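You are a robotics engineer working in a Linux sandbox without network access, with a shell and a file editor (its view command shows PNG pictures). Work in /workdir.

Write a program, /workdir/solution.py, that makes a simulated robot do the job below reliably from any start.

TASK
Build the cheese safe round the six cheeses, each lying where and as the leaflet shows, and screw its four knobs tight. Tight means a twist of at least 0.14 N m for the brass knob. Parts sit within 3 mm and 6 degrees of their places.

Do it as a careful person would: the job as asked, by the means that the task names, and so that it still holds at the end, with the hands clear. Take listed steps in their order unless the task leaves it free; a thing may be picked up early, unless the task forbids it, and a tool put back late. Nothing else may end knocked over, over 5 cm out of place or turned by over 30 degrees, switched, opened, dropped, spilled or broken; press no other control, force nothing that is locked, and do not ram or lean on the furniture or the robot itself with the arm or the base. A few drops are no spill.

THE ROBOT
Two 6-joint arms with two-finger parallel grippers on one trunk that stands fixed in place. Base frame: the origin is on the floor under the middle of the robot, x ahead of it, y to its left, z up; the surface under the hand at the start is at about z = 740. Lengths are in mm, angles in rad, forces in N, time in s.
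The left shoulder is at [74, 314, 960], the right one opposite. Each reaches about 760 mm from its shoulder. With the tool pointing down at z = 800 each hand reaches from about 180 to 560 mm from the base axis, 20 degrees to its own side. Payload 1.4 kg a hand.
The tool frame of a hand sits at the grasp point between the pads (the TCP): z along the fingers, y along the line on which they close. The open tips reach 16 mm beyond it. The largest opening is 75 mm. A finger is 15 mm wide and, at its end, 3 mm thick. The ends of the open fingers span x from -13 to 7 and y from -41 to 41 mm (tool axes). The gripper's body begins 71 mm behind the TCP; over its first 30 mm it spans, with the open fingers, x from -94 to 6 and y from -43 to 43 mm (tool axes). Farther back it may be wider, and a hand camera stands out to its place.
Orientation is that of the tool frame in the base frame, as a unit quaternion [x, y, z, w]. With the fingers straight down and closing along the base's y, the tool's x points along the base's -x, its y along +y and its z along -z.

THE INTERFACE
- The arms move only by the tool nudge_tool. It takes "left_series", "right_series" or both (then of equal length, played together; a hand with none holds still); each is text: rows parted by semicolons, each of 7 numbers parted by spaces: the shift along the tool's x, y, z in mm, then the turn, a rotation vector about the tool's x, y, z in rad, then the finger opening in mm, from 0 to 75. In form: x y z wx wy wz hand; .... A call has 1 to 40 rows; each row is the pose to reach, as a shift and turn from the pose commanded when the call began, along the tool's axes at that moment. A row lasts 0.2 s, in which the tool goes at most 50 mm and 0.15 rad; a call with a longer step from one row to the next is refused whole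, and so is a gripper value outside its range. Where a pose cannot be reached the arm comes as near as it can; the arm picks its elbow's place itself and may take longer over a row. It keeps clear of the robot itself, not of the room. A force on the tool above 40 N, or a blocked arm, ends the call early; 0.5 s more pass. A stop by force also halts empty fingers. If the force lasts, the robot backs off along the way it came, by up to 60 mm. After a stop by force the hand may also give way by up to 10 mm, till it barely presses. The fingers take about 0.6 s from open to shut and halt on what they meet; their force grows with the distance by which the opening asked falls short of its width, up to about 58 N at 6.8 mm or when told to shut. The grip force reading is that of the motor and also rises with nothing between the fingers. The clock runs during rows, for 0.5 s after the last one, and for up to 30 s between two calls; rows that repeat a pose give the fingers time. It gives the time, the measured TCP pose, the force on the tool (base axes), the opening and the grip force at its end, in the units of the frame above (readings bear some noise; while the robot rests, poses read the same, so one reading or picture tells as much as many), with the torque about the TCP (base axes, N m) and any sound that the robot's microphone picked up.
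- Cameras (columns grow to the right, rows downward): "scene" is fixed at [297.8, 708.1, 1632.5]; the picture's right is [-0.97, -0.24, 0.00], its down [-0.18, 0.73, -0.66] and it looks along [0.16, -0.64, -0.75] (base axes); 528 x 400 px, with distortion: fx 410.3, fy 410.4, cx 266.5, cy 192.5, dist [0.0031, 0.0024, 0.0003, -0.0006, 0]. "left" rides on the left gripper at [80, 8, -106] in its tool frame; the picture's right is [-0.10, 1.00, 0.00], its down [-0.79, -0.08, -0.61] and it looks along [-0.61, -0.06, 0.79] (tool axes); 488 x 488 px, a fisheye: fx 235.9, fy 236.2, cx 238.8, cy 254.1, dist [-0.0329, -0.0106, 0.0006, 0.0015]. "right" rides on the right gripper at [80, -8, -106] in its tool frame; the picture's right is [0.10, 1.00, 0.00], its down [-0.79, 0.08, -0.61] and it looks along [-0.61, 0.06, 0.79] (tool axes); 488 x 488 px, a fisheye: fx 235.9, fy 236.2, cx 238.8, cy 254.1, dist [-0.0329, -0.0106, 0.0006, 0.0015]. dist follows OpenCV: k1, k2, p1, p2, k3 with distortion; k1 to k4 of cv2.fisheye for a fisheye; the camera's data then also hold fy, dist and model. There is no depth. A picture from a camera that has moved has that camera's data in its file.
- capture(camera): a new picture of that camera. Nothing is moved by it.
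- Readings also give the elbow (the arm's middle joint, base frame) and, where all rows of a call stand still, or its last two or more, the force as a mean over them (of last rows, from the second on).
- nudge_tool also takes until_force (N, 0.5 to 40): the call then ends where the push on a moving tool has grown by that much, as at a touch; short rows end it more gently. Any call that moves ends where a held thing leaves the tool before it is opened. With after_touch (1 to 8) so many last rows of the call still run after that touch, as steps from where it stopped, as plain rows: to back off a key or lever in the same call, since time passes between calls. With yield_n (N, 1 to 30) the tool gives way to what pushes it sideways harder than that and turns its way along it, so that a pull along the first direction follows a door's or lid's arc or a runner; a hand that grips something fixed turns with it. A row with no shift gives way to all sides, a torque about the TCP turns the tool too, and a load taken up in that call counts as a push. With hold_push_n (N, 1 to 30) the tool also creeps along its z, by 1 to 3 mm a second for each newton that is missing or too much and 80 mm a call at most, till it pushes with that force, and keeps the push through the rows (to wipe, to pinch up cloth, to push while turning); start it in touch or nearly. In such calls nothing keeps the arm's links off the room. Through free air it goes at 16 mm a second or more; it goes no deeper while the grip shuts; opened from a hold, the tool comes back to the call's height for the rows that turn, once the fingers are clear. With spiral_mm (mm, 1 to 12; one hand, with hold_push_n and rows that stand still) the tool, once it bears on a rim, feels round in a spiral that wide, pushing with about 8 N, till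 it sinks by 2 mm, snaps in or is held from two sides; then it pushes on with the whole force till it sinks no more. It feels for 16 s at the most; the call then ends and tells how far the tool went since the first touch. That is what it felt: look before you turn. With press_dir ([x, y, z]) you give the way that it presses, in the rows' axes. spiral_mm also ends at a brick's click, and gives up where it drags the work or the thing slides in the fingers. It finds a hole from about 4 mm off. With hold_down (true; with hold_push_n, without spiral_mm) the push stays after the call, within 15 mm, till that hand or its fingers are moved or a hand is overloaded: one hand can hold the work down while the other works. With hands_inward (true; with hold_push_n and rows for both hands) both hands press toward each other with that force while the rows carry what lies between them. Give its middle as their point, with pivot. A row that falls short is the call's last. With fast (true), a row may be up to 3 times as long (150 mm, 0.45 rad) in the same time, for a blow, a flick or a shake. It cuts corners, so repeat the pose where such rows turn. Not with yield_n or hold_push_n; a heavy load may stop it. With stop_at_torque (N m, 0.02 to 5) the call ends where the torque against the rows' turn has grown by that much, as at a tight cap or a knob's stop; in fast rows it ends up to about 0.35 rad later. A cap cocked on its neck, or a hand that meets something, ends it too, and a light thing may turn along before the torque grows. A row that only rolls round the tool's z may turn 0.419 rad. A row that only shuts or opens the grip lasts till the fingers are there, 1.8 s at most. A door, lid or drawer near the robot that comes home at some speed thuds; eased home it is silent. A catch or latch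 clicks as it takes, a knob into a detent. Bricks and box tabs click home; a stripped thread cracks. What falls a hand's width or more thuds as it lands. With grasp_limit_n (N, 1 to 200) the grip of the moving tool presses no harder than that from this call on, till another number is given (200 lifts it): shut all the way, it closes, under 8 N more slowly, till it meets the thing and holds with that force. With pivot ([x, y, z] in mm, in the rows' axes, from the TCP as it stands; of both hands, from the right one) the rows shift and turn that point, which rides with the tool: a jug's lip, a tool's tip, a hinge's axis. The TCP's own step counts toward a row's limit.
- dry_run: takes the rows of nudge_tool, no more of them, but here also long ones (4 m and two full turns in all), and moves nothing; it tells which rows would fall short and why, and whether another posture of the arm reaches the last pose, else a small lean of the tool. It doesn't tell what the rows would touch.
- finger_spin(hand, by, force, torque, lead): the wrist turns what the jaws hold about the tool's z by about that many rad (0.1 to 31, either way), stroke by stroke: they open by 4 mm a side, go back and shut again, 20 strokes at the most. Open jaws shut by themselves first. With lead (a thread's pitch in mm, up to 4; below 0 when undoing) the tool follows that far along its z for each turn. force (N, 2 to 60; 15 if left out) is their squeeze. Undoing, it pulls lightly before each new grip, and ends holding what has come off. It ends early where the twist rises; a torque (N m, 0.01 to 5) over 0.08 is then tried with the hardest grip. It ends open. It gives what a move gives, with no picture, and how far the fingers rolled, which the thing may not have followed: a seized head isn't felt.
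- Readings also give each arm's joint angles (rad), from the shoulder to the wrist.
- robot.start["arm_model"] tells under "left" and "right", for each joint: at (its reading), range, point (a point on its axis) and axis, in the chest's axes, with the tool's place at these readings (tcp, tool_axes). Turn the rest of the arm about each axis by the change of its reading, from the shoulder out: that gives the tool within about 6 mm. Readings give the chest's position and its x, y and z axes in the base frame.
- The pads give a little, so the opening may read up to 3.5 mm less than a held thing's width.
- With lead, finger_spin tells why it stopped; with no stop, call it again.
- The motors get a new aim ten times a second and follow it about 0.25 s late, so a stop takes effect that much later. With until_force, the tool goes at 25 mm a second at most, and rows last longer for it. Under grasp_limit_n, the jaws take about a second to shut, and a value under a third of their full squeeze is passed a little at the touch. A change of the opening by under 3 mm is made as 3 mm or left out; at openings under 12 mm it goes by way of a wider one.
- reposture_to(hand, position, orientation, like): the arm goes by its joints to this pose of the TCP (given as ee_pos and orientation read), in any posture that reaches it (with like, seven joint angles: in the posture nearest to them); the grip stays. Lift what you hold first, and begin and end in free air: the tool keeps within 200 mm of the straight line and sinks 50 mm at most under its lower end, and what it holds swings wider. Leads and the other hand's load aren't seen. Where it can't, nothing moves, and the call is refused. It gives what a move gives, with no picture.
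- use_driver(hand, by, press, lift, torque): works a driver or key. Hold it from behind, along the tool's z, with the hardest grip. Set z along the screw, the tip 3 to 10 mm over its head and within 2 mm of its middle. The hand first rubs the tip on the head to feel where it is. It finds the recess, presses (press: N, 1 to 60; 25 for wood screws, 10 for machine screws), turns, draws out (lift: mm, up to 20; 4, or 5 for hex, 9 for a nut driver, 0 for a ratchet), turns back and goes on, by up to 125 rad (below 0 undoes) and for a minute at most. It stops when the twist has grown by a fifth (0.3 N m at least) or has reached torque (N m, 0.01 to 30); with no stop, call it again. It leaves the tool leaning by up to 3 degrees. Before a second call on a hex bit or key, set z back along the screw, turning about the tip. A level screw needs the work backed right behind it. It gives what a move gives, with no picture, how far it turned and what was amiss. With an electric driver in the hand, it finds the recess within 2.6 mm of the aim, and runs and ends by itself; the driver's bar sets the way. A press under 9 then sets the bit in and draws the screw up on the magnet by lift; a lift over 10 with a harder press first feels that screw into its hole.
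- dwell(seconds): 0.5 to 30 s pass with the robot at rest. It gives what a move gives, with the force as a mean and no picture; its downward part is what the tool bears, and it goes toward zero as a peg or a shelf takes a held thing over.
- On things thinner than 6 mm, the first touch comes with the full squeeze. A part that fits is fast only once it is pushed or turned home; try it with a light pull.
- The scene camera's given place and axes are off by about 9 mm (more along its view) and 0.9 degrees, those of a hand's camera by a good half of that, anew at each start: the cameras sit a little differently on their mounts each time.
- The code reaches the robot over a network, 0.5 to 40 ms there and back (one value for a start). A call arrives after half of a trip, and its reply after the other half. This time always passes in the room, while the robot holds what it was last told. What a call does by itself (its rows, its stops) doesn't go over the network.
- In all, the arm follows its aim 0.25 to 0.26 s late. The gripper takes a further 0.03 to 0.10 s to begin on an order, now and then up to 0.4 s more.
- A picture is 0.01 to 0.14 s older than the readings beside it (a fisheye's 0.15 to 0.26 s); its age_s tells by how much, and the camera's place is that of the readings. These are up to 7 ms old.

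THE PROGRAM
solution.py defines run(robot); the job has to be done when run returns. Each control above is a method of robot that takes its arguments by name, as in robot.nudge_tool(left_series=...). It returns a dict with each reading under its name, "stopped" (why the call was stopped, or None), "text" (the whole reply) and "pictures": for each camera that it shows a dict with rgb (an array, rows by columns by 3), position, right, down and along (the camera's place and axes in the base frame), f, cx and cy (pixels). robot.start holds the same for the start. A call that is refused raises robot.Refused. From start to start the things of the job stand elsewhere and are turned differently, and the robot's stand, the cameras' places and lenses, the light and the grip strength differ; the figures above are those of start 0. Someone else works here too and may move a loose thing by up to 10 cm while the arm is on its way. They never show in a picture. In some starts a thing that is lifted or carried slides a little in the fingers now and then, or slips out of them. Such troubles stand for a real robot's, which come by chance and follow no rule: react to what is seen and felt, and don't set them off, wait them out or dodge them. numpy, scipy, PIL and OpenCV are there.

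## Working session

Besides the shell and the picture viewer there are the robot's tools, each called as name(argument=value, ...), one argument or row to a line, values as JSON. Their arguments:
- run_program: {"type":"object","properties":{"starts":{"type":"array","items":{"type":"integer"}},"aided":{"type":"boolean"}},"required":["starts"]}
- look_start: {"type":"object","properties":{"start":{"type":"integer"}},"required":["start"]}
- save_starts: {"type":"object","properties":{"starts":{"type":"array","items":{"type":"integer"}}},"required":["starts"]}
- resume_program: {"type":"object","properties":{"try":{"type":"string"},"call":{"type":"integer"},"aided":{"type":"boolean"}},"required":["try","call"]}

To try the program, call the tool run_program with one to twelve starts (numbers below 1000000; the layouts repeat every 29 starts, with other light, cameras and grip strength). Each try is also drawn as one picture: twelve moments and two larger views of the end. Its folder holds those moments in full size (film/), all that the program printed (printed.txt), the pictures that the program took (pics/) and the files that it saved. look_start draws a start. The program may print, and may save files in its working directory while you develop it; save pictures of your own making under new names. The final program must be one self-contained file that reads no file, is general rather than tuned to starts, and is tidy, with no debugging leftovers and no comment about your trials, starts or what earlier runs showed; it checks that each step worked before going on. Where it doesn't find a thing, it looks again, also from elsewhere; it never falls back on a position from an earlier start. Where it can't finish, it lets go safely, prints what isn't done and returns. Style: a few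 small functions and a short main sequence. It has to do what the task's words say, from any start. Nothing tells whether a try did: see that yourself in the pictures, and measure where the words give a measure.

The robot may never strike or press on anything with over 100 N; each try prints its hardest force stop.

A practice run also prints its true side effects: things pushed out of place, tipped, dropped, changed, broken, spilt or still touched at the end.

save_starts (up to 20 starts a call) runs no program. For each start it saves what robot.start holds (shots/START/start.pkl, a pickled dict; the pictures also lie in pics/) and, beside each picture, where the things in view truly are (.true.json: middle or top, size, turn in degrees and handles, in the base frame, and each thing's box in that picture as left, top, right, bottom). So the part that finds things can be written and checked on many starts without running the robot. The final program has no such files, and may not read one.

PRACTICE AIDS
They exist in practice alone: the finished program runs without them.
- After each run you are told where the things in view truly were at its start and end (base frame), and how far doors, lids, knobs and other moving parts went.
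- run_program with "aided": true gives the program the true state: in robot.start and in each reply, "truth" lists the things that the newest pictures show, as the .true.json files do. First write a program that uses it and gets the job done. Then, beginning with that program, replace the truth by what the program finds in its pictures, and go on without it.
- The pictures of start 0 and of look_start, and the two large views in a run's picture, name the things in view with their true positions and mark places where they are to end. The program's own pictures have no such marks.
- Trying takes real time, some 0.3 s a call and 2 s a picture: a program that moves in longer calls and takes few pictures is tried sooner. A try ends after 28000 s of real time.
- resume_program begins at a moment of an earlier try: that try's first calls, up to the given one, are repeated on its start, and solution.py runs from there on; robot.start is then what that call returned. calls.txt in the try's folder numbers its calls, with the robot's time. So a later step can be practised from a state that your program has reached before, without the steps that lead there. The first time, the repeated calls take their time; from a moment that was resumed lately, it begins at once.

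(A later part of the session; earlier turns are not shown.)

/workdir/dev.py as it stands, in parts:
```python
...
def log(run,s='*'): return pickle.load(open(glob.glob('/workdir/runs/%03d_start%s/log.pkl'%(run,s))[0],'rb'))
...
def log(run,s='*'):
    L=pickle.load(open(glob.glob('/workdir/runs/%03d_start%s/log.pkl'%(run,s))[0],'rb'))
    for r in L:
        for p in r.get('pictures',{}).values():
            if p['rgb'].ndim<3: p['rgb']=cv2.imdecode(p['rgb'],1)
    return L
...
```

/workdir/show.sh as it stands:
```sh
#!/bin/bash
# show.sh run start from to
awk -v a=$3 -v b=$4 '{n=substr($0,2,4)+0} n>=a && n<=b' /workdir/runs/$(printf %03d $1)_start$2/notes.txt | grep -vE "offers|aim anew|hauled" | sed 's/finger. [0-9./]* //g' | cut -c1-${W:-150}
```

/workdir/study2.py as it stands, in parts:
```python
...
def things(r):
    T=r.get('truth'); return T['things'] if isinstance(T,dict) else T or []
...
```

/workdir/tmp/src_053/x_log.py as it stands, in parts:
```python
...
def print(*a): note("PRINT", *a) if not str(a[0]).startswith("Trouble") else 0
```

run_program(
  starts=[159,153,149,152,160,163,164,166,167,161,162,165],
  aided=true,
)

```text
start 159: the program ran to its end; ended at 1903 s after 976 calls; force stops 0; side effects: none; picture: runs/054_start159/film.png
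truly, at the start (base frame, mm): marble base middle [599.0, -31.0, 752.0], turned -101.0 degrees; grooved post middle [298.0, 289.0, 820.0], turned 85.0 degrees; grooved post middle [294.0, 239.0, 820.0], turned 85.0 degrees; grooved post middle [290.0, 189.0, 820.0], turned 85.0 degrees; grooved post middle [286.0, 139.0, 820.0], turned 85.0 degrees; short gauze panel middle [409.0, 248.0, 800.0], turned -96.0 degrees; short gauze panel middle [447.0, 244.0, 800.0], turned -96.0 degrees; long gauze panel middle [485.0, 239.0, 800.0], turned -96.0 degrees; long gauze panel middle [523.0, 235.0, 800.0], turned -96.0 degrees; slatted shelf middle [248.0, -358.0, 768.0], turned -89.0 degrees; wooden roof middle [435.0, -424.0, 758.0], turned 81.0 degrees; round white cheese middle [277.0, -212.0, 757.0], turned 110.0 degrees; pyramid cheese middle [359.0, -240.0, 759.0], turned -110.0 degrees; round yellow cheese middle [419.0, 27.0, 753.0], turned 61.0 degrees; heart cheese middle [302.0, -126.0, 752.0], turned -40.0 degrees; log cheese middle [186.0, 32.0, 754.0], turned -125.0 degrees
truly, at the end (base frame, mm): marble base middle [358.0, -58.0, 752.0], turned -92.0 degrees; grooved post middle [286.0, 45.0, 822.0], turned -91.0 degrees; grooved post middle [436.0, 40.0, 822.0], turned 178.0 degrees; grooved post middle [280.0, -156.0, 822.0], turned -3.0 degrees; grooved post middle [430.0, -160.0, 822.0], turned 87.0 degrees; short gauze panel middle [355.0, -158.0, 818.0], turned 178.0 degrees; short gauze panel middle [360.0, 43.0, 818.0], turned 178.0 degrees; long gauze panel middle [434.0, -60.0, 818.0], turned -92.0 degrees; slatted shelf middle [358.0, -58.0, 792.0], turned 88.0 degrees; wooden roof middle [357.0, -58.0, 892.0], turned 88.0 degrees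; round white cheese middle [356.0, -111.0, 781.0], turned -128.0 degrees; round yellow cheese middle [360.0, -5.0, 777.0], turned -29.0 degrees; heart cheese middle [355.0, -110.0, 832.0], turned 88.0 degrees; log cheese middle [357.0, -58.0, 834.0], turned -92.0 degrees; square cheese middle [359.0, -6.0, 832.0], turned -91.0 degrees; brass knob middle [430.0, -160.0, 901.0], turned 117.0 degrees

start 153: the program ran to its end; ended at 1565 s after 917 calls; force stops 0; side effects: none; picture: runs/054_start153/film.png
truly, at the start (base frame, mm): marble base middle [489.0, -76.0, 752.0], turned -89.0 degrees; grooved post middle [318.0, 302.0, 820.0], turned 99.0 degrees; grooved post middle [326.0, 252.0, 820.0], turned 99.0 degrees; grooved post middle [334.0, 203.0, 820.0], turned 99.0 degrees; grooved post middle [342.0, 154.0, 820.0], turned 99.0 degrees; short gauze panel middle [448.0, 201.0, 800.0], turned -103.0 degrees; short gauze panel middle [485.0, 192.0, 800.0], turned -103.0 degrees; long gauze panel middle [522.0, 184.0, 800.0], turned -103.0 degrees; long gauze panel middle [559.0, 175.0, 800.0], turned -103.0 degrees; slatted shelf middle [271.0, -467.0, 768.0], turned -82.0 degrees; wooden roof middle [465.0, -390.0, 758.0], turned -81.0 degrees; round white cheese middle [236.0, -65.0, 757.0], turned 138.0 degrees; pyramid cheese middle [346.0, -184.0, 759.0], turned -124.0 degrees; round yellow cheese middle [264.0, -206.0, 753.0], turned -42.0 degrees; heart cheese middle [233.0, -318.0, 752.0], turned -71.0 degrees; log cheese middle [268.0, 57.0, 754.0], turned -128.0 degrees
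truly, at the end (base frame, mm): marble base middle [347.0, -79.0, 752.0], turned -89.0 degrees; grooved post middle [270.0, 20.0, 822.0], turned -90.0 degrees; grooved post middle [274.0, -180.0, 822.0], turned 1.0 degrees; grooved post middle [420.0, 22.0, 822.0], turned -179.0 degrees; grooved post middle [423.0, -178.0, 823.0], turned 91.0 degrees; short gauze panel middle [348.0, -179.0, 818.0], turned -179.0 degrees; short gauze panel middle [344.0, 20.0, 818.0], turned 1.0 degrees; long gauze panel middle [271.0, -80.0, 818.0], turned -89.0 degrees; long gauze panel middle [422.0, -79.0, 818.0], turned -89.0 degrees; slatted shelf middle [346.0, -79.0, 792.0], turned 91.0 degrees; wooden roof middle [345.0, -79.0, 893.0], turned -89.0 degrees; round white cheese middle [346.0, -132.0, 781.0], turned 83.0 degrees; round yellow cheese middle [346.0, -27.0, 777.0], turned -13.0 degrees; heart cheese middle [347.0, -131.0, 832.0], turned 91.0 degrees; square cheese middle [345.0, -26.0, 832.0], turned -90.0 degrees; brass knob middle [423.0, -178.0, 901.0], turned -54.0 degrees

start 149: the program ran to its end; ended at 1476 s after 890 calls; force stops 0; side effects: none; picture: runs/054_start149/film.png
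truly, at the start (base frame, mm): marble base middle [536.0, -66.0, 752.0], turned -101.0 degrees; grooved post middle [314.0, 281.0, 820.0], turned 94.0 degrees; grooved post middle [317.0, 231.0, 820.0], turned 94.0 degrees; grooved post middle [321.0, 181.0, 820.0], turned 94.0 degrees; grooved post middle [324.0, 131.0, 820.0], turned 94.0 degrees; short gauze panel middle [428.0, 208.0, 800.0], turned -88.0 degrees; short gauze panel middle [466.0, 209.0, 800.0], turned -88.0 degrees; long gauze panel middle [504.0, 210.0, 800.0], turned -88.0 degrees; long gauze panel middle [541.0, 212.0, 800.0], turned -88.0 degrees; slatted shelf middle [270.0, -498.0, 768.0], turned -85.0 degrees; wooden roof middle [469.0, -410.0, 758.0], turned 102.0 degrees; round white cheese middle [226.0, -122.0, 757.0], turned 34.0 degrees; pyramid cheese middle [303.0, -183.0, 759.0], turned -97.0 degrees; round yellow cheese middle [232.0, -304.0, 753.0], turned -138.0 degrees; heart cheese middle [230.0, 47.0, 752.0], turned 86.0 degrees; log cheese middle [448.0, 419.0, 754.0], turned -39.0 degrees
truly, at the end (base frame, mm): marble base middle [395.0, -74.0, 752.0], turned -96.0 degrees; grooved post middle [330.0, 33.0, 823.0], turned -96.0 degrees; grooved post middle [480.0, 18.0, 822.0], turned 175.0 degrees; grooved post middle [311.0, -167.0, 822.0], turned -5.0 degrees; grooved post middle [460.0, -181.0, 823.0], turned 85.0 degrees; short gauze panel middle [386.0, -173.0, 818.0], turned 175.0 degrees; long gauze panel middle [321.0, -66.0, 818.0], turned -95.0 degrees; long gauze panel middle [470.0, -82.0, 818.0], turned -95.0 degrees; slatted shelf middle [397.0, -74.0, 792.0], turned 85.0 degrees; wooden roof middle [394.0, -75.0, 893.0], turned 84.0 degrees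; round white cheese middle [390.0, -126.0, 781.0], turned -130.0 degrees; pyramid cheese middle [393.0, -74.0, 783.0], turned 174.0 degrees; heart cheese middle [390.0, -125.0, 832.0], turned 84.0 degrees; brass knob middle [460.0, -181.0, 901.0], turned -86.0 degrees; brass knob middle [480.0, 18.0, 901.0], turned 9.0 degrees; brass knob middle [311.0, -167.0, 901.0], turned 107.0 degrees

start 152: the program ran to its end; ended at 1802 s after 1094 calls; force stops 0; side effects: none; picture: runs/054_start152/film.png
truly, at the start (base frame, mm): marble base middle [636.0, -79.0, 752.0], turned 167.0 degrees; grooved post middle [413.0, 292.0, 820.0], turned 96.0 degrees; grooved post middle [418.0, 243.0, 820.0], turned 96.0 degrees; grooved post middle [423.0, 193.0, 820.0], turned 96.0 degrees; grooved post middle [428.0, 143.0, 820.0], turned 96.0 degrees; short gauze panel middle [647.0, 159.0, 800.0], turned -73.0 degrees; short gauze panel middle [683.0, 170.0, 800.0], turned -73.0 degrees; long gauze panel middle [720.0, 182.0, 800.0], turned -73.0 degrees; long gauze panel middle [756.0, 193.0, 800.0], turned -73.0 degrees; slatted shelf middle [397.0, -473.0, 768.0], turned -77.0 degrees; wooden roof middle [595.0, -425.0, 758.0], turned -94.0 degrees; round white cheese middle [336.0, 207.0, 757.0], turned -56.0 degrees; pyramid cheese middle [443.0, -190.0, 759.0], turned -162.0 degrees; round yellow cheese middle [297.0, -139.0, 753.0], turned 31.0 degrees; heart cheese middle [335.0, -230.0, 752.0], turned 165.0 degrees; log cheese middle [424.0, 56.0, 754.0], turned -133.0 degrees
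truly, at the end (base frame, mm): marble base middle [412.0, -40.0, 752.0], turned 180.0 degrees; grooved post middle [312.0, 35.0, 823.0], turned -90.0 degrees; grooved post middle [312.0, -115.0, 822.0], turned 0.0 degrees; grooved post middle [513.0, 34.0, 822.0], turned 180.0 degrees; grooved post middle [513.0, -116.0, 823.0], turned 89.0 degrees; short gauze panel middle [313.0, -40.0, 818.0], turned -90.0 degrees; short gauze panel middle [513.0, -40.0, 818.0], turned -90.0 degrees; long gauze panel middle [412.0, 35.0, 818.0], turned 0.0 degrees; long gauze panel middle [411.0, -115.0, 818.0], turned 0.0 degrees; slatted shelf middle [412.0, -41.0, 792.0], turned 0.0 degrees; wooden roof middle [412.0, -41.0, 893.0], turned 0.0 degrees; round white cheese middle [462.0, -41.0, 781.0], turned 34.0 degrees; pyramid cheese middle [411.0, -40.0, 783.0], turned 180.0 degrees; round yellow cheese middle [361.0, -42.0, 777.0], turned 177.0 degrees; heart cheese middle [465.0, -41.0, 832.0], turned 180.0 degrees; log cheese middle [411.0, -41.0, 834.0], turned -180.0 degrees

start 160: the program ran to its end; ended at 1487 s after 852 calls; force stops 0; side effects: none; picture: runs/054_start160/film.png
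truly, at the start (base frame, mm): marble base middle [527.0, -139.0, 752.0], turned -90.0 degrees; grooved post middle [397.0, 299.0, 820.0], turned 96.0 degrees; grooved post middle [403.0, 249.0, 820.0], turned 96.0 degrees; grooved post middle [409.0, 200.0, 820.0], turned 96.0 degrees; grooved post middle [414.0, 150.0, 820.0], turned 96.0 degrees; short gauze panel middle [544.0, 116.0, 800.0], turned -69.0 degrees; short gauze panel middle [579.0, 129.0, 800.0], turned -69.0 degrees; long gauze panel middle [615.0, 143.0, 800.0], turned -69.0 degrees; long gauze panel middle [650.0, 156.0, 800.0], turned -69.0 degrees; slatted shelf middle [338.0, -484.0, 768.0], turned -93.0 degrees; wooden roof middle [544.0, -431.0, 758.0], turned -100.0 degrees; round white cheese middle [355.0, -101.0, 757.0], turned -132.0 degrees; pyramid cheese middle [279.0, -209.0, 759.0], turned -78.0 degrees; round yellow cheese middle [366.0, -254.0, 753.0], turned 18.0 degrees; heart cheese middle [314.0, -337.0, 752.0], turned 59.0 degrees; log cheese middle [308.0, 172.0, 754.0], turned -135.0 degrees
truly, at the end (base frame, mm): marble base middle [395.0, -67.0, 752.0], turned -104.0 degrees; grooved post middle [346.0, 49.0, 823.0], turned -104.0 degrees; grooved post middle [298.0, -146.0, 822.0], turned -13.0 degrees; grooved post middle [492.0, 12.0, 822.0], turned 166.0 degrees; grooved post middle [444.0, -182.0, 823.0], turned 75.0 degrees; short gauze panel middle [418.0, 30.0, 818.0], turned -14.0 degrees; short gauze panel middle [370.0, -164.0, 818.0], turned -14.0 degrees; slatted shelf middle [394.0, -67.0, 792.0], turned 76.0 degrees; wooden roof middle [395.0, -68.0, 893.0], turned -104.0 degrees; round white cheese middle [382.0, -119.0, 781.0], turned -151.0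 degrees; pyramid cheese middle [395.0, -67.0, 783.0], turned -104.0 degrees; heart cheese middle [382.0, -117.0, 832.0], turned 76.0 degrees; brass knob middle [492.0, 12.0, 901.0], turned -8.0 degrees; brass knob middle [346.0, 49.0, 901.0], turned 27.0 degrees; brass knob middle [298.0, -146.0, 901.0], turned 55.0 degrees; brass knob middle [444.0, -182.0, 901.0], turned -178.0 degrees

start 163: the program ran to its end; ended at 2021 s after 1098 calls; force stops 0; side effects: none; picture: runs/054_start163/film.png
truly, at the start (base frame, mm): marble base middle [567.0, -95.0, 752.0], turned 167.0 degrees; grooved post middle [434.0, 371.0, 820.0], turned 120.0 degrees; grooved post middle [459.0, 328.0, 820.0], turned 120.0 degrees; grooved post middle [485.0, 285.0, 820.0], turned 120.0 degrees; grooved post middle [510.0, 241.0, 820.0], turned 120.0 degrees; short gauze panel middle [621.0, 233.0, 800.0], turned -92.0 degrees; short gauze panel middle [659.0, 232.0, 800.0], turned -92.0 degrees; long gauze panel middle [697.0, 230.0, 800.0], turned -92.0 degrees; long gauze panel middle [735.0, 229.0, 800.0], turned -92.0 degrees; slatted shelf middle [371.0, -440.0, 768.0], turned -83.0 degrees; wooden roof middle [578.0, -333.0, 758.0], turned 177.0 degrees; round white cheese middle [390.0, -102.0, 757.0], turned -95.0 degrees; pyramid cheese middle [556.0, 64.0, 759.0], turned 4.0 degrees; round yellow cheese middle [381.0, -307.0, 753.0], turned 8.0 degrees; heart cheese middle [408.0, 62.0, 752.0], turned -1.0 degrees; log cheese middle [372.0, 143.0, 754.0], turned -87.0 degrees
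truly, at the end (base frame, mm): marble base middle [426.0, -22.0, 752.0], turned 107.0 degrees; grooved post middle [325.0, 52.0, 822.0], turned -73.0 degrees; grooved post middle [470.0, 95.0, 822.0], turned -164.0 degrees; grooved post middle [527.0, -97.0, 822.0], turned 107.0 degrees; grooved post middle [383.0, -139.0, 822.0], turned 17.0 degrees; short gauze panel middle [455.0, -117.0, 818.0], turned 17.0 degrees; short gauze panel middle [397.0, 73.0, 818.0], turned 17.0 degrees; long gauze panel middle [498.0, 0.0, 818.0], turned -73.0 degrees; long gauze panel middle [354.0, -44.0, 818.0], turned -73.0 degrees; slatted shelf middle [426.0, -21.0, 792.0], turned 107.0 degrees; wooden roof middle [426.0, -23.0, 892.0], turned -74.0 degrees; round white cheese middle [442.0, -72.0, 781.0], turned 92.0 degrees; pyramid cheese middle [426.0, -21.0, 783.0], turned -164.0 degrees; round yellow cheese middle [410.0, 28.0, 777.0], turned 24.0 degrees; heart cheese middle [441.0, -72.0, 832.0], turned 107.0 degrees; log cheese middle [425.0, -23.0, 834.0], turned -73.0 degrees

start 164: the program ran to its end; ended at 1472 s after 877 calls; force stops 0; side effects: none; picture: runs/054_start164/film.png
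truly, at the start (base frame, mm): marble base middle [530.0, -65.0, 752.0], turned -176.0 degrees; grooved post middle [351.0, 297.0, 820.0], turned 76.0 degrees; grooved post middle [338.0, 248.0, 820.0], turned 76.0 degrees; grooved post middle [326.0, 200.0, 820.0], turned 76.0 degrees; grooved post middle [313.0, 151.0, 820.0], turned 76.0 degrees; short gauze panel middle [462.0, 173.0, 800.0], turned -96.0 degrees; short gauze panel middle [500.0, 170.0, 800.0], turned -96.0 degrees; long gauze panel middle [537.0, 166.0, 800.0], turned -96.0 degrees; long gauze panel middle [575.0, 162.0, 800.0], turned -96.0 degrees; slatted shelf middle [263.0, -383.0, 768.0], turned -94.0 degrees; wooden roof middle [507.0, -434.0, 758.0], turned -87.0 degrees; round white cheese middle [218.0, -48.0, 757.0], turned 6.0 degrees; pyramid cheese middle [224.0, -201.0, 759.0], turned 147.0 degrees; round yellow cheese middle [375.0, -228.0, 753.0], turned -144.0 degrees; heart cheese middle [299.0, -224.0, 752.0], turned 174.0 degrees; log cheese middle [309.0, 81.0, 754.0], turned 96.0 degrees
truly, at the end (base frame, mm): marble base middle [416.0, -78.0, 752.0], turned 174.0 degrees; grooved post middle [324.0, 7.0, 823.0], turned -96.0 degrees; grooved post middle [309.0, -143.0, 822.0], turned -7.0 degrees; grooved post middle [508.0, -162.0, 822.0], turned 83.0 degrees; grooved post middle [523.0, -13.0, 823.0], turned 174.0 degrees; short gauze panel middle [516.0, -88.0, 818.0], turned -96.0 degrees; short gauze panel middle [317.0, -67.0, 818.0], turned -95.0 degrees; long gauze panel middle [409.0, -153.0, 818.0], turned -6.0 degrees; slatted shelf middle [416.0, -77.0, 792.0], turned -6.0 degrees; wooden roof middle [415.0, -78.0, 893.0], turned -6.0 degrees;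 round white cheese middle [362.0, -73.0, 781.0], turned 85.0 degrees; pyramid cheese middle [414.0, -77.0, 783.0], turned 84.0 degrees; round yellow cheese middle [467.0, -83.0, 777.0], turned 151.0 degrees; log cheese middle [417.0, -79.0, 834.0], turned 174.0 degrees; brass knob middle [523.0, -13.0, 901.0], turned 123.0 degrees; brass knob middle [324.0, 7.0, 901.0], turned -1.0 degrees

start 166: the program ran to its end; ended at 1465 s after 902 calls; force stops 0; side effects: none; picture: runs/054_start166/film.png
truly, at the start (base frame, mm): marble base middle [545.0, -170.0, 752.0], turned -172.0 degrees; grooved post middle [431.0, 256.0, 820.0], turned 99.0 degrees; grooved post middle [438.0, 206.0, 820.0], turned 99.0 degrees; grooved post middle [446.0, 157.0, 820.0], turned 99.0 degrees; grooved post middle [453.0, 108.0, 820.0], turned 99.0 degrees; short gauze panel middle [616.0, 138.0, 800.0], turned -121.0 degrees; short gauze panel middle [648.0, 118.0, 800.0], turned -121.0 degrees; long gauze panel middle [681.0, 99.0, 800.0], turned -121.0 degrees; long gauze panel middle [714.0, 79.0, 800.0], turned -121.0 degrees; slatted shelf middle [378.0, -499.0, 768.0], turned -76.0 degrees; wooden roof middle [580.0, -476.0, 758.0], turned -89.0 degrees; round white cheese middle [357.0, -43.0, 757.0], turned -100.0 degrees; pyramid cheese middle [366.0, -224.0, 759.0], turned 173.0 degrees; round yellow cheese middle [316.0, -337.0, 753.0], turned 11.0 degrees; heart cheese middle [399.0, -329.0, 752.0], turned -99.0 degrees; log cheese middle [472.0, 44.0, 754.0], turned 91.0 degrees
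truly, at the end (base frame, mm): marble base middle [408.0, -138.0, 752.0], turned -179.0 degrees; grooved post middle [507.0, -60.0, 822.0], turned -179.0 degrees; grooved post middle [306.0, -65.0, 822.0], turned -89.0 degrees; grooved post middle [310.0, -215.0, 822.0], turned 2.0 degrees; grooved post middle [510.0, -210.0, 823.0], turned 91.0 degrees; short gauze panel middle [308.0, -140.0, 818.0], turned -89.0 degrees; short gauze panel middle [508.0, -135.0, 818.0], turned -89.0 degrees; long gauze panel middle [407.0, -62.0, 818.0], turned -178.0 degrees; long gauze panel middle [411.0, -212.0, 818.0], turned -179.0 degrees; slatted shelf middle [408.0, -137.0, 792.0], turned 1.0 degrees; wooden roof middle [407.0, -137.0, 893.0], turned 2.0 degrees; round white cheese middle [356.0, -139.0, 781.0], turned -10.0 degrees; pyramid cheese middle [407.0, -138.0, 783.0], turned 91.0 degrees; round yellow cheese middle [459.0, -136.0, 777.0], turned 12.0 degrees; brass knob middle [306.0, -65.0, 901.0], turned 167.0 degrees; brass knob middle [510.0, -210.0, 901.0], turned 102.0 degrees

start 167: the program ran to its end; ended at 1402 s after 835 calls; force stops 0; side effects: none; picture: runs/054_start167/film.png
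truly, at the start (base frame, mm): marble base middle [573.0, -43.0, 752.0], turned 84.0 degrees; grooved post middle [331.0, 250.0, 820.0], turned 119.0 degrees; grooved post middle [355.0, 207.0, 820.0], turned 119.0 degrees; grooved post middle [380.0, 163.0, 820.0], turned 119.0 degrees; grooved post middle [404.0, 119.0, 820.0], turned 119.0 degrees; short gauze panel middle [522.0, 220.0, 800.0], turned -82.0 degrees; short gauze panel middle [560.0, 225.0, 800.0], turned -82.0 degrees; long gauze panel middle [598.0, 230.0, 800.0], turned -82.0 degrees; long gauze panel middle [635.0, 236.0, 800.0], turned -82.0 degrees; slatted shelf middle [269.0, -507.0, 768.0], turned -86.0 degrees; wooden roof middle [453.0, -384.0, 758.0], turned -84.0 degrees; round white cheese middle [220.0, 106.0, 757.0], turned -152.0 degrees; pyramid cheese middle [408.0, -2.0, 759.0], turned 159.0 degrees; round yellow cheese middle [363.0, -175.0, 753.0], turned -31.0 degrees; heart cheese middle [290.0, -310.0, 752.0], turned 15.0 degrees; log cheese middle [224.0, 272.0, 754.0], turned -21.0 degrees
truly, at the end (base frame, mm): marble base middle [395.0, -95.0, 752.0], turned 60.0 degrees; grooved post middle [510.0, -46.0, 822.0], turned 149.0 degrees; grooved post middle [279.0, -143.0, 822.0], turned -31.0 degrees; grooved post middle [409.0, -219.0, 822.0], turned 60.0 degrees; grooved post middle [381.0, 29.0, 822.0], turned -120.0 degrees; short gauze panel middle [445.0, -8.0, 818.0], turned -30.0 degrees; short gauze panel middle [344.0, -181.0, 818.0], turned -31.0 degrees; long gauze panel middle [331.0, -57.0, 818.0], turned -120.0 degrees; slatted shelf middle [395.0, -94.0, 792.0], turned 60.0 degrees; wooden roof middle [394.0, -95.0, 892.0], turned -121.0 degrees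; round white cheese middle [368.0, -139.0, 781.0], turned 114.0 degrees; heart cheese middle [368.0, -138.0, 832.0], turned 60.0 degrees; brass knob middle [381.0, 29.0, 901.0], turned 139.0 degrees; brass knob middle [409.0, -219.0, 901.0], turned -1.0 degrees; brass knob middle [279.0, -143.0, 901.0], turned 86.0 degrees; post holder middle [367.0, 185.0, 751.0], turned -61.0 degrees

start 161: the program ran to its end; ended at 1486 s after 909 calls; force stops 0; side effects: none; picture: runs/054_start161/film.png
truly, at the start (base frame, mm): marble base middle [562.0, -52.0, 752.0], turned -171.0 degrees; grooved post middle [364.0, 344.0, 820.0], turned 87.0 degrees; grooved post middle [361.0, 294.0, 820.0], turned 87.0 degrees; grooved post middle [358.0, 244.0, 820.0], turned 87.0 degrees; grooved post middle [355.0, 194.0, 820.0], turned 87.0 degrees; short gauze panel middle [512.0, 254.0, 800.0], turned -60.0 degrees; short gauze panel middle [545.0, 273.0, 800.0], turned -60.0 degrees; long gauze panel middle [578.0, 292.0, 800.0], turned -60.0 degrees; long gauze panel middle [611.0, 312.0, 800.0], turned -60.0 degrees; slatted shelf middle [339.0, -445.0, 768.0], turned -72.0 degrees; wooden roof middle [539.0, -382.0, 758.0], turned -94.0 degrees; round white cheese middle [357.0, -188.0, 757.0], turned -88.0 degrees; pyramid cheese middle [339.0, 54.0, 759.0], turned -49.0 degrees; round yellow cheese middle [373.0, -118.0, 753.0], turned 15.0 degrees; heart cheese middle [370.0, -272.0, 752.0], turned -73.0 degrees; log cheese middle [430.0, 104.0, 754.0], turned -102.0 degrees
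truly, at the end (base frame, mm): marble base middle [368.0, 14.0, 752.0], turned 179.0 degrees; grooved post middle [268.0, -60.0, 822.0], turned -2.0 degrees; grooved post middle [269.0, 90.0, 823.0], turned -90.0 degrees; grooved post middle [469.0, 88.0, 822.0], turned 180.0 degrees; grooved post middle [468.0, -62.0, 823.0], turned 90.0 degrees; short gauze panel middle [469.0, 14.0, 818.0], turned -90.0 degrees; long gauze panel middle [368.0, -61.0, 818.0], turned -1.0 degrees; long gauze panel middle [368.0, 89.0, 818.0], turned -1.0 degrees; slatted shelf middle [368.0, 14.0, 792.0], turned 0.0 degrees; wooden roof middle [369.0, 14.0, 893.0], turned -1.0 degrees; brass knob middle [268.0, -60.0, 901.0], turned -55.0 degrees; brass knob middle [269.0, 90.0, 901.0], turned -105.0 degrees; brass knob middle [469.0, 88.0, 901.0], turned 51.0 degrees; brass knob middle [468.0, -62.0, 901.0], turned -98.0 degrees; post holder middle [360.0, 269.0, 751.0], turned -94.0 degrees; panel holder middle [562.0, 283.0, 750.0], turned -60.0 degrees

start 162: the program ran to its end; ended at 1288 s after 776 calls; force stops 0; side effects: none; picture: runs/054_start162/film.png
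truly, at the start (base frame, mm): marble base middle [534.0, -32.0, 752.0], turned -92.0 degrees; grooved post middle [375.0, 410.0, 820.0], turned 90.0 degrees; grooved post middle [375.0, 360.0, 820.0], turned 90.0 degrees; grooved post middle [375.0, 310.0, 820.0], turned 90.0 degrees; grooved post middle [375.0, 260.0, 820.0], turned 90.0 degrees; short gauze panel middle [483.0, 263.0, 800.0], turned -92.0 degrees; short gauze panel middle [521.0, 261.0, 800.0], turned -92.0 degrees; long gauze panel middle [559.0, 260.0, 800.0], turned -92.0 degrees; long gauze panel middle [597.0, 258.0, 800.0], turned -92.0 degrees; slatted shelf middle [330.0, -318.0, 768.0], turned -82.0 degrees; wooden roof middle [517.0, -298.0, 758.0], turned -88.0 degrees; round white cheese middle [279.0, 280.0, 757.0], turned 4.0 degrees; pyramid cheese middle [330.0, -153.0, 759.0], turned 29.0 degrees; round yellow cheese middle [268.0, 51.0, 753.0], turned -115.0 degrees; heart cheese middle [324.0, -61.0, 752.0], turned 180.0 degrees; log cheese middle [701.0, 96.0, 754.0], turned -47.0 degrees
truly, at the end (base frame, mm): marble base middle [342.0, 15.0, 752.0], turned -89.0 degrees; grooved post middle [266.0, 114.0, 822.0], turned -89.0 degrees; grooved post middle [416.0, 115.0, 822.0], turned -179.0 degrees; grooved post middle [419.0, -84.0, 822.0], turned 89.0 degrees; grooved post middle [268.0, -86.0, 822.0], turned 1.0 degrees; short gauze panel middle [343.0, -85.0, 818.0], turned 1.0 degrees; short gauze panel middle [340.0, 115.0, 818.0], turned 0.0 degrees; long gauze panel middle [267.0, 15.0, 818.0], turned -89.0 degrees; slatted shelf middle [342.0, 15.0, 792.0], turned 91.0 degrees; wooden roof middle [341.0, 14.0, 892.0], turned -89.0 degrees; round yellow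 cheese middle [342.0, 68.0, 777.0], turned -79.0 degrees; brass knob middle [419.0, -84.0, 901.0], turned -61.0 degrees; brass knob middle [268.0, -86.0, 901.0], turned 45.0 degrees; brass knob middle [416.0, 115.0, 901.0], turned 91.0 degrees; brass knob middle [266.0, 114.0, 901.0], turned -36.0 degrees; post holder middle [375.0, 335.0, 751.0], turned -90.0 degrees

start 165: the program ran to its end; ended at 1573 s after 887 calls; force stops 0; side effects: none; picture: runs/054_start165/film.png
truly, at the start (base frame, mm): marble base middle [604.0, -155.0, 752.0], turned -90.0 degrees; grooved post middle [496.0, 273.0, 820.0], turned 75.0 degrees; grooved post middle [483.0, 224.0, 820.0], turned 75.0 degrees; grooved post middle [470.0, 176.0, 820.0], turned 75.0 degrees; grooved post middle [457.0, 128.0, 820.0], turned 75.0 degrees; short gauze panel middle [627.0, 139.0, 800.0], turned -65.0 degrees; short gauze panel middle [662.0, 155.0, 800.0], turned -65.0 degrees; long gauze panel middle [696.0, 171.0, 800.0], turned -65.0 degrees; long gauze panel middle [730.0, 187.0, 800.0], turned -65.0 degrees; slatted shelf middle [413.0, -534.0, 768.0], turned -88.0 degrees; wooden roof middle [616.0, -439.0, 758.0], turned 87.0 degrees; round white cheese middle [381.0, 16.0, 757.0], turned 102.0 degrees; pyramid cheese middle [466.0, -396.0, 759.0], turned 26.0 degrees; round yellow cheese middle [747.0, -212.0, 753.0], turned 28.0 degrees; heart cheese middle [335.0, -300.0, 752.0], turned -51.0 degrees; log cheese middle [483.0, 26.0, 754.0], turned -82.0 degrees
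truly, at the end (base frame, mm): marble base middle [447.0, -63.0, 752.0], turned -91.0 degrees; grooved post middle [373.0, 38.0, 822.0], turned -91.0 degrees; grooved post middle [370.0, -162.0, 822.0], turned -1.0 degrees; grooved post middle [524.0, 36.0, 822.0], turned 179.0 degrees; grooved post middle [520.0, -165.0, 822.0], turned 89.0 degrees; short gauze panel middle [449.0, 37.0, 818.0], turned -1.0 degrees; short gauze panel middle [446.0, -163.0, 818.0], turned -1.0 degrees; long gauze panel middle [372.0, -62.0, 818.0], turned -91.0 degrees; long gauze panel middle [522.0, -64.0, 818.0], turned -91.0 degrees; slatted shelf middle [446.0, -62.0, 792.0], turned 89.0 degrees; wooden roof middle [446.0, -64.0, 892.0], turned 89.0 degrees; round white cheese middle [445.0, -115.0, 781.0], turned 97.0 degrees; heart cheese middle [445.0, -114.0, 832.0], turned 89.0 degrees; brass knob middle [389.0, 246.0, 751.0], turned -142.0 degrees; brass knob middle [587.0, 66.0, 751.0], turned 120.0 degrees; brass knob middle [520.0, -165.0, 901.0], turned -1.0 degrees
```

```bash
cd /workdir; cat rep.sh; N=10 W=150 ./rep.sh 54
```

```text
#!/bin/bash
# usage: rep.sh run  -> short report of each start
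for d in /workdir/runs/$(printf %03d $1)_start${2:-*}; do echo "== $(basename $d): picks $(grep -c PICK $d/notes.txt) pecks $(grep -c '  try' $d/notes.txt) $(grep 'real time' $d/notes.txt | cut -c1-60)"; grep -E "TROUBLE|trouble|!!|DONE|MISSING \[.+\]|Traceback|Error|SEARCH|PRINT" $d/notes.txt | grep -v "torque grew" | sed "s/; the commanded pose.*//" | cut -c1-${W:-150} | head -${N:-14}; done
== 054_start149: picks 28 pecks 19 [ 890  1476] real time 2731.55 cpu 283.06 MB 279
[ 165   333] !! stopped in row 6 (left hand): the held thing left the tool
[ 167   334] PRINT The base stopped short: stopped in row 6 (left hand): the held thing left the tool
[ 524   930] trouble a corner of the panel has missed its groove
[ 679  1150] trouble the long has slid too far in the fingers
[ 683  1158] trouble the long has slid too far in the fingers
[ 684  1161] TROUBLE the long has slid too far in the fingers
[ 889  1467] ALL DONE
== 054_start152: picks 32 pecks 15 [1094  1802] real time 3019.02 cpu 314.24 MB 349
[ 629  1096] trouble the short has slid too far in the fingers
[ 632  1098] trouble the short has slid too far in the fingers
[ 633  1100] TROUBLE the short has slid too far in the fingers
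[ 709  1214] !! stopped in row 9 (left hand): the held thing left the tool
[ 710  1214] TROUBLE stopped in row 9 (left hand): the held thing left the tool
[ 715  1222] SEARCH knob [460. 440. 740.]  [ 482.8  452.5  751.1  107.1   34.1 -107.1] 89.99
[ 721  1243] SEARCH knob [474. 446. 751.] close [466.2 439.9 751.1 -25.9  87.3  25.9] 90.01
[ 742  1286] SEARCH knob [532. 150. 740.]  [531.9 153.9 740.1  -0.    0.   -1.1] 0.04
[ 748  1305] SEARCH knob [532. 154. 751.] close [532.  155.2 740.3   0.    0.   -0.9] 0.04
[1093  1796] ALL DONE
== 054_start153: picks 28 pecks 16 [ 917  1565] real time 2752.9 cpu 265.94 MB 347
[ 204   423] !! stopped in row 12 (right hand): the held thing left the tool
[ 205   424] trouble stopped in row 12 (right hand): the held thing left the tool
[ 206   425] TROUBLE stopped in row 12 (right hand): the held thing left the tool
[ 210   432] SEARCH white [ 502. -382.  750.]  [ 500.7 -446.1  750.2   -0.    -0.1    2.6] 0.07
[ 216   462] SEARCH white [ 501. -446.  767.] close [ 501.8 -445.3  750.1   -0.    -0.1   -1.2] 0.09
[ 915  1557] ALL DONE
== 054_start159: picks 28 pecks 12 [ 976  1903] real time 3034.01 cpu 401.94 MB 259
[  27    49] MISSING ['log']
[  31    93] SEARCH log [ 240. -100.  740.]  [183.8  35.4 739.9  -0.1  -0.   63. ] 0.07
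[  42   142] SEARCH log [184.  35. 754.] close [184.5  35.6 739.8  -0.2  -0.   52.1] 0.16
[  84   246] TROUBLE the pyramid is not where it should be
[  88   254] SEARCH pyramid [ 358. -242.  740.]  [ 425.9 -215.8  740.    -0.     0.   -19.1] 0.02
[  94   276] SEARCH pyramid [ 426. -216.  759.] close [ 423.8 -215.6  740.     0.    -0.    70.2] 0.03
[ 848  1497] !! stopped in row 13 (left hand): the held thing left the tool
[ 849  1498] trouble stopped in row 13 (left hand): the held thing left the tool
[ 850  1498] TROUBLE stopped in row 13 (left hand): the held thing left the tool
[ 854  1505] SEARCH knob [480. 124. 740.]  [486.3 -97.3 751.1 -62.1  73.6  62.1] 89.98
== 054_start160: picks 29 pecks 13 [ 852  1487] real time 2589.92 cpu 264.5 MB 269
[  56   139] !! stopped in row 11 (left hand): the held thing left the tool
[  57   140] TROUBLE stopped in row 11 (left hand): the held thing left the tool
[  63   155] SEARCH square [314.  73. 740.]  [305.8  61.2 740.    0.   -0.   84.2] 0.04
[  70   182] SEARCH square [306.  61. 752.] close [306.4  64.  740.2   0.    0.   84. ] 0.02
[  78   207] !! stopped in row 25 (left hand): the held thing left the tool
[  79   208] TROUBLE stopped in row 25 (left hand): the held thing left the tool
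[  84   216] SEARCH square [448. 416. 740.]  [442.3 412.6 740.   -0.1  -0.   -0.8] 0.07
[  90   236] SEARCH square [442. 413. 752.] close [441.9 412.6 740.   -0.   -0.   89.3] 0.04
[ 183   402] !! None ["left hand out of reach, approached as far as the arm can: row 4 (row 4: the arm would meet the robot's body; short by 5.0 mm an
[ 185   404] PRINT The base stopped short: a pose was out of reach
== 054_start161: picks 28 pecks 19 [ 909  1486] real time 2773.94 cpu 283.83 MB 292
[ 832  1361] TROUBLE the knob is not where it should be
[ 836  1372] SEARCH knob [ 278. -255.  740.]  [ 290.6 -323.5  740.2    0.     0.    -1.3] 0.02
[ 842  1388] SEARCH knob [ 291. -323.  751.] close [ 289.8 -323.8  740.3   -0.     0.    -0.7] 0.04
[ 908  1479] ALL DONE
== 054_start162: picks 25 pecks 13 [ 776  1288] real time 2292.76 cpu 213.4 MB 331
[ 775  1281] ALL DONE
== 054_start163: picks 37 pecks 14 [1098  2021] real time 3252.32 cpu 412.77 MB 329
[  38    97] !! stopped in row 7 (right hand): the held thing left the tool
[  39    98] TROUBLE stopped in row 7 (right hand): the held thing left the tool
[  44   106] SEARCH white [ 360. -204.  740.]  [ 373.1 -191.3  740.    -0.    -0.     0.7] 0.03
[  50   127] SEARCH white [ 373. -191.  757.] close [ 372.5 -192.5  740.1    0.     0.     0.2] 0.03
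[ 121   272] !! stopped in row 27 (right hand): the held thing left the tool
[ 122   273] TROUBLE stopped in row 27 (right hand): the held thing left the tool
[ 127   281] SEARCH knob [ 523. -417.  750.]  [ 518.8 -414.3  749.8    0.     0.     0.4] 0.04
[ 133   316] SEARCH knob [ 519. -414.  761.] close [ 518.4 -413.7  750.5    1.    -0.2    0.2] 0.98
[ 202   435] !! stopped in row 16 (left hand): the held thing left the tool
[ 203   436] TROUBLE stopped in row 16 (left hand): the held thing left the tool
== 054_start164: picks 28 pecks 16 [ 877  1472] real time 2544.91 cpu 251.6 MB 328
[ 287   546] TROUBLE the shelf is not where it should be
[ 291   558] SEARCH shelf [ 261. -383.  740.]  [ 315.  -349.2  739.9   -0.1   -0.1  103.6] 0.08
[ 297   591] SEARCH shelf [ 315. -349.  768.] close [ 314.2 -349.2  739.9   -0.1   -0.   103.7] 0.05
[ 876  1462] ALL DONE
== 054_start165: picks 29 pecks 14 [ 887  1573] real time 2714.46 cpu 307.31 MB 329
[  96   209] !! stopped in row 8 (right hand): the held thing left the tool
[  97   209] TROUBLE stopped in row 8 (right hand): the held thing left the tool
[ 102   218] SEARCH knob [ 422. -162.  740.]  [ 497.4 -167.9  751.1  124.6    5.5 -124.7] 89.98
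[ 108   238] SEARCH knob [ 487. -169.  751.] close [ 497.1 -168.3  751.1  124.1    6.4 -124.4] 89.83
[ 118   262] TROUBLE the pyramid is not where it should be
[ 123   274] SEARCH pyramid [ 464. -397.  740.]  [ 382.3 -377.7  740.    -0.     0.    32.4] 0.04
[ 129   296] SEARCH pyramid [ 382. -378.  759.] close [ 381.1 -377.8  740.    -0.     0.    32.5] 0.02
[ 143   332] SEARCH knob [ 383. -254.  740.]  [ 383.  -253.6  740.1   -0.     0.     0.8] 0.03
[ 149   354] SEARCH knob [ 383. -254.  751.] close [ 382.6 -253.4  740.2    0.     0.     1.4] 0.02
[ 217   470] !! None ["left hand out of reach, approached as far as the arm can: row 5 (row 5: the arm would meet the robot's body; short by 4.0 mm an
== 054_start166: picks 25 pecks 20 [ 902  1465] real time 2685.15 cpu 251.43 MB 337
[ 664  1120] trouble a corner of the panel has missed its groove
[ 901  1459] ALL DONE
== 054_start167: picks 27 pecks 14 [ 835  1402] real time 2445.77 cpu 212.73 MB 331
[ 271   512] TROUBLE something is in the way of the left hand
[ 283   544] TROUBLE something is in the way of the left hand
[ 296   578] TROUBLE something is in the way of the left hand
[ 834  1397] ALL DONE
```

```bash
cd /workdir && grep -H "DONE" runs/054_start*/notes.txt | cut -c1-160; N=60 W=150 ./rep.sh 54 165 | tail -22;  N=60 W=150 ./rep.sh 54 160 | tail -8; N=60 W=130 ./rep.sh 54 163 | grep -v SEARCH | tail -14
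```

```text
runs/054_start149/notes.txt:[ 889  1467] ALL DONE
runs/054_start152/notes.txt:[1093  1796] ALL DONE
runs/054_start153/notes.txt:[ 915  1557] ALL DONE
runs/054_start159/notes.txt:[ 975  1896] NOT DONE the knob is nowhere to be seen
runs/054_start160/notes.txt:[ 851  1478] ALL DONE
runs/054_start161/notes.txt:[ 908  1479] ALL DONE
runs/054_start162/notes.txt:[ 775  1281] ALL DONE
runs/054_start163/notes.txt:[1097  2014] ALL DONE
runs/054_start164/notes.txt:[ 876  1462] ALL DONE
runs/054_start165/notes.txt:[ 886  1546] NOT DONE a step failed time and again
runs/054_start166/notes.txt:[ 901  1459] ALL DONE
runs/054_start167/notes.txt:[ 834  1397] ALL DONE
[ 118   262] TROUBLE the pyramid is not where it should be
[ 123   274] SEARCH pyramid [ 464. -397.  740.]  [ 382.3 -377.7  740.    -0.     0.    32.4] 0.04
[ 129   296] SEARCH pyramid [ 382. -378.  759.] close [ 381.1 -377.8  740.    -0.     0.    32.5] 0.02
[ 143   332] SEARCH knob [ 383. -254.  740.]  [ 383.  -253.6  740.1   -0.     0.     0.8] 0.03
[ 149   354] SEARCH knob [ 383. -254.  751.] close [ 382.6 -253.4  740.2    0.     0.     1.4] 0.02
[ 217   470] !! None ["left hand out of reach, approached as far as the arm can: row 5 (row 5: the arm would meet the robot's body; short by 4.0 mm an
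[ 219   472] PRINT The base stopped short: a pose was out of reach
[ 839  1420] !! stopped in row 5 (left hand): the held thing left the tool
[ 840  1421] TROUBLE stopped in row 5 (left hand): the held thing left the tool
[ 845  1429] SEARCH knob [387.  99. 740.]  [355.3  85.  740.1   0.    0.1  -0.3] 0.06
[ 851  1456] SEARCH knob [355.  85. 751.] close [354.   83.4 743.3  -6.8   0.1   1.7] 6.85
[ 874  1496] trouble the knob is not where it should be
[ 874  1496] TROUBLE the knob is not where it should be
[ 879  1511] SEARCH knob [520.  35. 896.]  [580.6  65.2 740.1   0.   -0.    2.8] 0.03
[ 886  1546] SEARCH knob [581.  65. 751.] close [ 593.4   70.1  751.1  111.7   27.6 -111.9] 89.92
[ 886  1546] TROUBLE the knob is out of reach
[ 886  1546] TROUBLE the knob is out of reach
[ 886  1546] TROUBLE the knob is out of reach
[ 886  1546] TROUBLE the knob is out of reach
[ 886  1546] TROUBLE the knob is out of reach
[ 886  1546] TROUBLE the knob is out of reach
[ 886  1546] NOT DONE a step failed time and again
[  84   216] SEARCH square [448. 416. 740.]  [442.3 412.6 740.   -0.1  -0.   -0.8] 0.07
[  90   236] SEARCH square [442. 413. 752.] close [441.9 412.6 740.   -0.   -0.   89.3] 0.04
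[ 183   402] !! None ["left hand out of reach, approached as far as the arm can: row 4 (row 4: the arm would meet the robot's body; short by 5.0 mm an
[ 185   404] PRINT The base stopped short: a pose was out of reach
[ 228   501] TROUBLE the shelf is not where it should be
[ 232   509] SEARCH shelf [ 334. -486.  740.]  [ 311.2 -424.3  740.1   -0.    -0.1   86.9] 0.06
[ 238   540] SEARCH shelf [ 311. -424.  768.] close [ 310.9 -425.2  739.9   -0.1    0.    86.7] 0.08
[ 851  1478] ALL DONE
[ 121   272] !! stopped in row 27 (right hand): the held thing left the tool
[ 122   273] TROUBLE stopped in row 27 (right hand): the held thing left the tool
[ 202   435] !! stopped in row 16 (left hand): the held thing left the tool
[ 203   436] TROUBLE stopped in row 16 (left hand): the held thing left the tool
[ 342   716] !! stopped in row 5 (right hand): the held thing left the tool
[ 343   717] TROUBLE stopped in row 5 (right hand): the held thing left the tool
[ 360   774] TROUBLE the shelf is not where it should be
[ 846  1581] !! stopped in row 6 (right hand): the held thing left the tool
[ 847  1582] trouble stopped in row 6 (right hand): the held thing left the tool
[ 848  1583] TROUBLE stopped in row 6 (right hand): the held thing left the tool
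[ 901  1680] !! stopped in row 13 (right hand): the held thing left the tool
[ 902  1680] trouble stopped in row 13 (right hand): the held thing left the tool
[ 903  1681] TROUBLE stopped in row 13 (right hand): the held thing left the tool
[1097  2014] ALL DONE
```

```bash
cd /workdir && W=210 ./show.sh 54 165 828 886 | sed 's/np.float64//g; s/array//g' | grep -v CHECKPOINT | head -60
```

```text
[ 830  1402]   see right 0.69: knob 0.74/41 base 0.79/146 roof 0.65/244 post 0.68/38 post 0.33/15 post 0.52/67 knob 0.66/6 post 0.65/63 long 0.89/67 short 0.63/26  
[ 830  1402]   left at [ 0.6  0.1  0.1 -0.8  0.5  0. ]
[ 830  1402] PICK knob 3.16 left tilt 45.01 w 22.0 [389.9  94.4] 0.05 -> [520.6  35.1 890.5  -0.2   0.   58.8] 0.29 45.1
[ 833  1412]   see left 0.68: knob 0.73/40  
[ 833  1412]   moved [-1.7  0.4  0.3  0.1  0.   4.1]
[ 836  1416]   at grasp [-0.   0.3 -0.3 -0.   0.   0.1] lag [0.35 0.26 1.18]
[ 837  1418]   grip 21.1 35.4 [-0.02 -0.23  1.04]
[ 839  1420] !! stopped in row 5 (left hand): the held thing left the tool; the commanded pose is now the measured one []
[ 840  1421] TROUBLE stopped in row 5 (left hand): the held thing left the tool; the commanded pose is now the measured one
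[ 845  1429] SEARCH knob [387.  99. 740.]  [355.3  85.  740.1   0.    0.1  -0.3] 0.06
[ 851  1456] SEARCH knob [355.  85. 751.] close [354.   83.4 743.3  -6.8   0.1   1.7] 6.85
[ 851  1456] PICK knob 3.15 left tilt 45.0 w 22.0 [354.   83.4] 0.0 -> [520.4  35.3 890.2  -0.2   0.   58.8] 0.31 45.16
[ 853  1468]   see left 0.42: knob 0.45/40  
[ 853  1468]   moved [-1.2  3.   0.3 -0.  -0.1 -0.4]
[ 855  1471]   at grasp [ 0.3  0.4  0.3 -0.1 -0.  -0.2] lag [ 0.36 -0.12 -1.42]
[ 856  1472]   grip 26.6 38.2 [ 0.15  0.   -1.09]
[ 859  1475]   see left 0.30: knob 0.46/40 WIDE1 0.18 
[ 859  1475]   in hand [ -3.18  -1.11  16.04  -0.41 -11.38   2.32] lag [-0.04 -0.6   1.31] 26.6 38.6
[ 861  1481]   see left 0.31: knob 0.33/41  
[ 861  1481]   see left 0.81: base 0.91/61 roof 0.80/191 knob 0.73/19 post 0.84/80 knob 0.77/39 short 0.79/46  
[ 861  1481]   over [ 1.3  0.5 22.1 -1.6  0.4 -0.4]
[ 863  1484]   see left 0.33: knob 0.36/39  
[ 863  1484]   see left 0.80: base 0.91/63 roof 0.78/187 knob 0.71/12 post 0.85/72 knob 0.75/40 short 0.80/46  
[ 866  1488]   try -0.35 0.2 [-0.4  0.5  9.3  0.1 -0.   0.1]
[ 867  1489]      step [-0.51  0.14  1.54] [ 1.58 -0.33  0.23]
[ 868  1490]      step [-0.43  0.49 -1.2 ] [ 1.76 -0.82  0.96]
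[ 869  1492]      step [-0.64  0.3  -2.78] [ 1.96 -0.64  0.54]
[ 870  1493]      step [-1.15  0.5  -5.55] [ 2.45 -0.86  1.31]
[ 870  1493]    -> [-0.1  1.8  0.3  0.4 -0.   0.1] [ 2.45 -0.86  1.31]
[ 871  1494]   home [ 0.2  1.1 -2.1  0.5 -0.   0.1] [ 2.44 -0.69  1.2 ]
[ 874  1496]   see left 0.22: knob 0.32/40 base 0.87/68 roof 0.79/181 knob 0.69/30 post 0.89/64 knob 0.75/40 post 0.54/40 short 0.79/53 WIDE4 0.17 
[ 874  1496] trouble the knob is not where it should be
[ 874  1496] TROUBLE the knob is not where it should be
[ 879  1511] SEARCH knob [520.  35. 896.]  [580.6  65.2 740.1   0.   -0.    2.8] 0.03
[ 886  1546] SEARCH knob [581.  65. 751.] close [ 593.4   70.1  751.1  111.7   27.6 -111.9] 89.92
[ 886  1546] TROUBLE the knob is out of reach
[ 886  1546] TROUBLE the knob is out of reach
[ 886  1546] TROUBLE the knob is out of reach
[ 886  1546] TROUBLE the knob is out of reach
[ 886  1546] TROUBLE the knob is out of reach
[ 886  1546] TROUBLE the knob is out of reach
[ 886  1546] NOT DONE a step failed time and again
```

```bash
cd /workdir && W=300 ./show.sh 54 159 838 900 | sed 's/np.float64//g; s/array//g; s/  */ /g' | grep -v CHECKPOINT | head -30; cat > tmp/tr.py <<'EOF'
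import sys; sys.path.insert(0,'/workdir')
from dev import *
import study2
run,s,name,a,b=int(sys.argv[1]),sys.argv[2],sys.argv[3],int(sys.argv[4]),int(sys.argv[5]); last=None
for r in log(run,s):
    if a<=r['n']<=b:
        T=[(tuple(int(v) for v in t['centre']),int(t['yaw']),t['tilt']) for t in study2.things(r) if name in t['name']]
        if T and T!=last: print(r['n'],T); last=T
EOF
python tmp/tr.py 54 159 knob 838 975 | cut -c1-200 | head -20;  python tmp/tr.py 54 165 knob 830 886 | cut -c1-200 | head -20
```

```text
[ 839 1478] see right 0.66: knob 0.72/38 base 0.82/60 roof 0.82/128 knob 0.68/41 post 0.58/28 post 0.64/14 
[ 839 1478] left at [ 0.2 0.3 0.8 -0.1 -0.4 0. ]
[ 839 1478] PICK knob 1.98 left tilt 19.95 w 22.0 [471.2 431.5] 0.05 -> [435.2 39.9 890.7 0. -0. -61.7] 0.26 20.02
[ 842 1487] see left 0.81: knob 0.87/40 
[ 842 1487] moved [-0.2 -0.7 0.1 -0. 0.1 4.5]
[ 843 1489] at grasp [-0.2 0.1 0.5 -0.3 -0.2 -0.2] lag [ 0.25 0.18 -0.35]
[ 844 1490] grip 21.1 39.8 [ 0.23 -0.62 0.05]
[ 847 1493] see left 0.72: knob 0.77/37 
[ 847 1493] in hand [-0.33 0.07 -0.34 -0.23 1.39 0.15] lag [-0.09 -0.91 3.39] 21.1 39.9
[ 848 1497] !! stopped in row 13 (left hand): the held thing left the tool; the commanded pose is now the measured one []
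[ 849 1498] trouble stopped in row 13 (left hand): the held thing left the tool; the commanded pose is now the measured one
[ 850 1498] TROUBLE stopped in row 13 (left hand): the held thing left the tool; the commanded pose is now the measured one
[ 854 1505] SEARCH knob [480. 124. 740.] [486.3 -97.3 751.1 -62.1 73.6 62.1] 89.98
[ 861 1539] SEARCH knob [488. -87. 751.] close
[ 866 1554] SEARCH knob [471. 431. 740.] 
[ 870 1565] SEARCH knob [460. 150. 740.] 
[ 874 1574] SEARCH knob [680. 150. 740.] 
[ 879 1588] SEARCH knob [ 460. -100. 740.] [ 487.9 -102.2 751. -65.8 71.3 66. ] 89.89
[ 885 1605] SEARCH knob [489. -91. 751.] close
[ 890 1627] SEARCH knob [240. 150. 740.] [286.9 43.9 890.3 0.4 -0.6 87.5] 0.67
[ 896 1644] SEARCH knob [287. 44. 901.] close
[ 900 1656] SEARCH knob [460. 400. 740.] 
```

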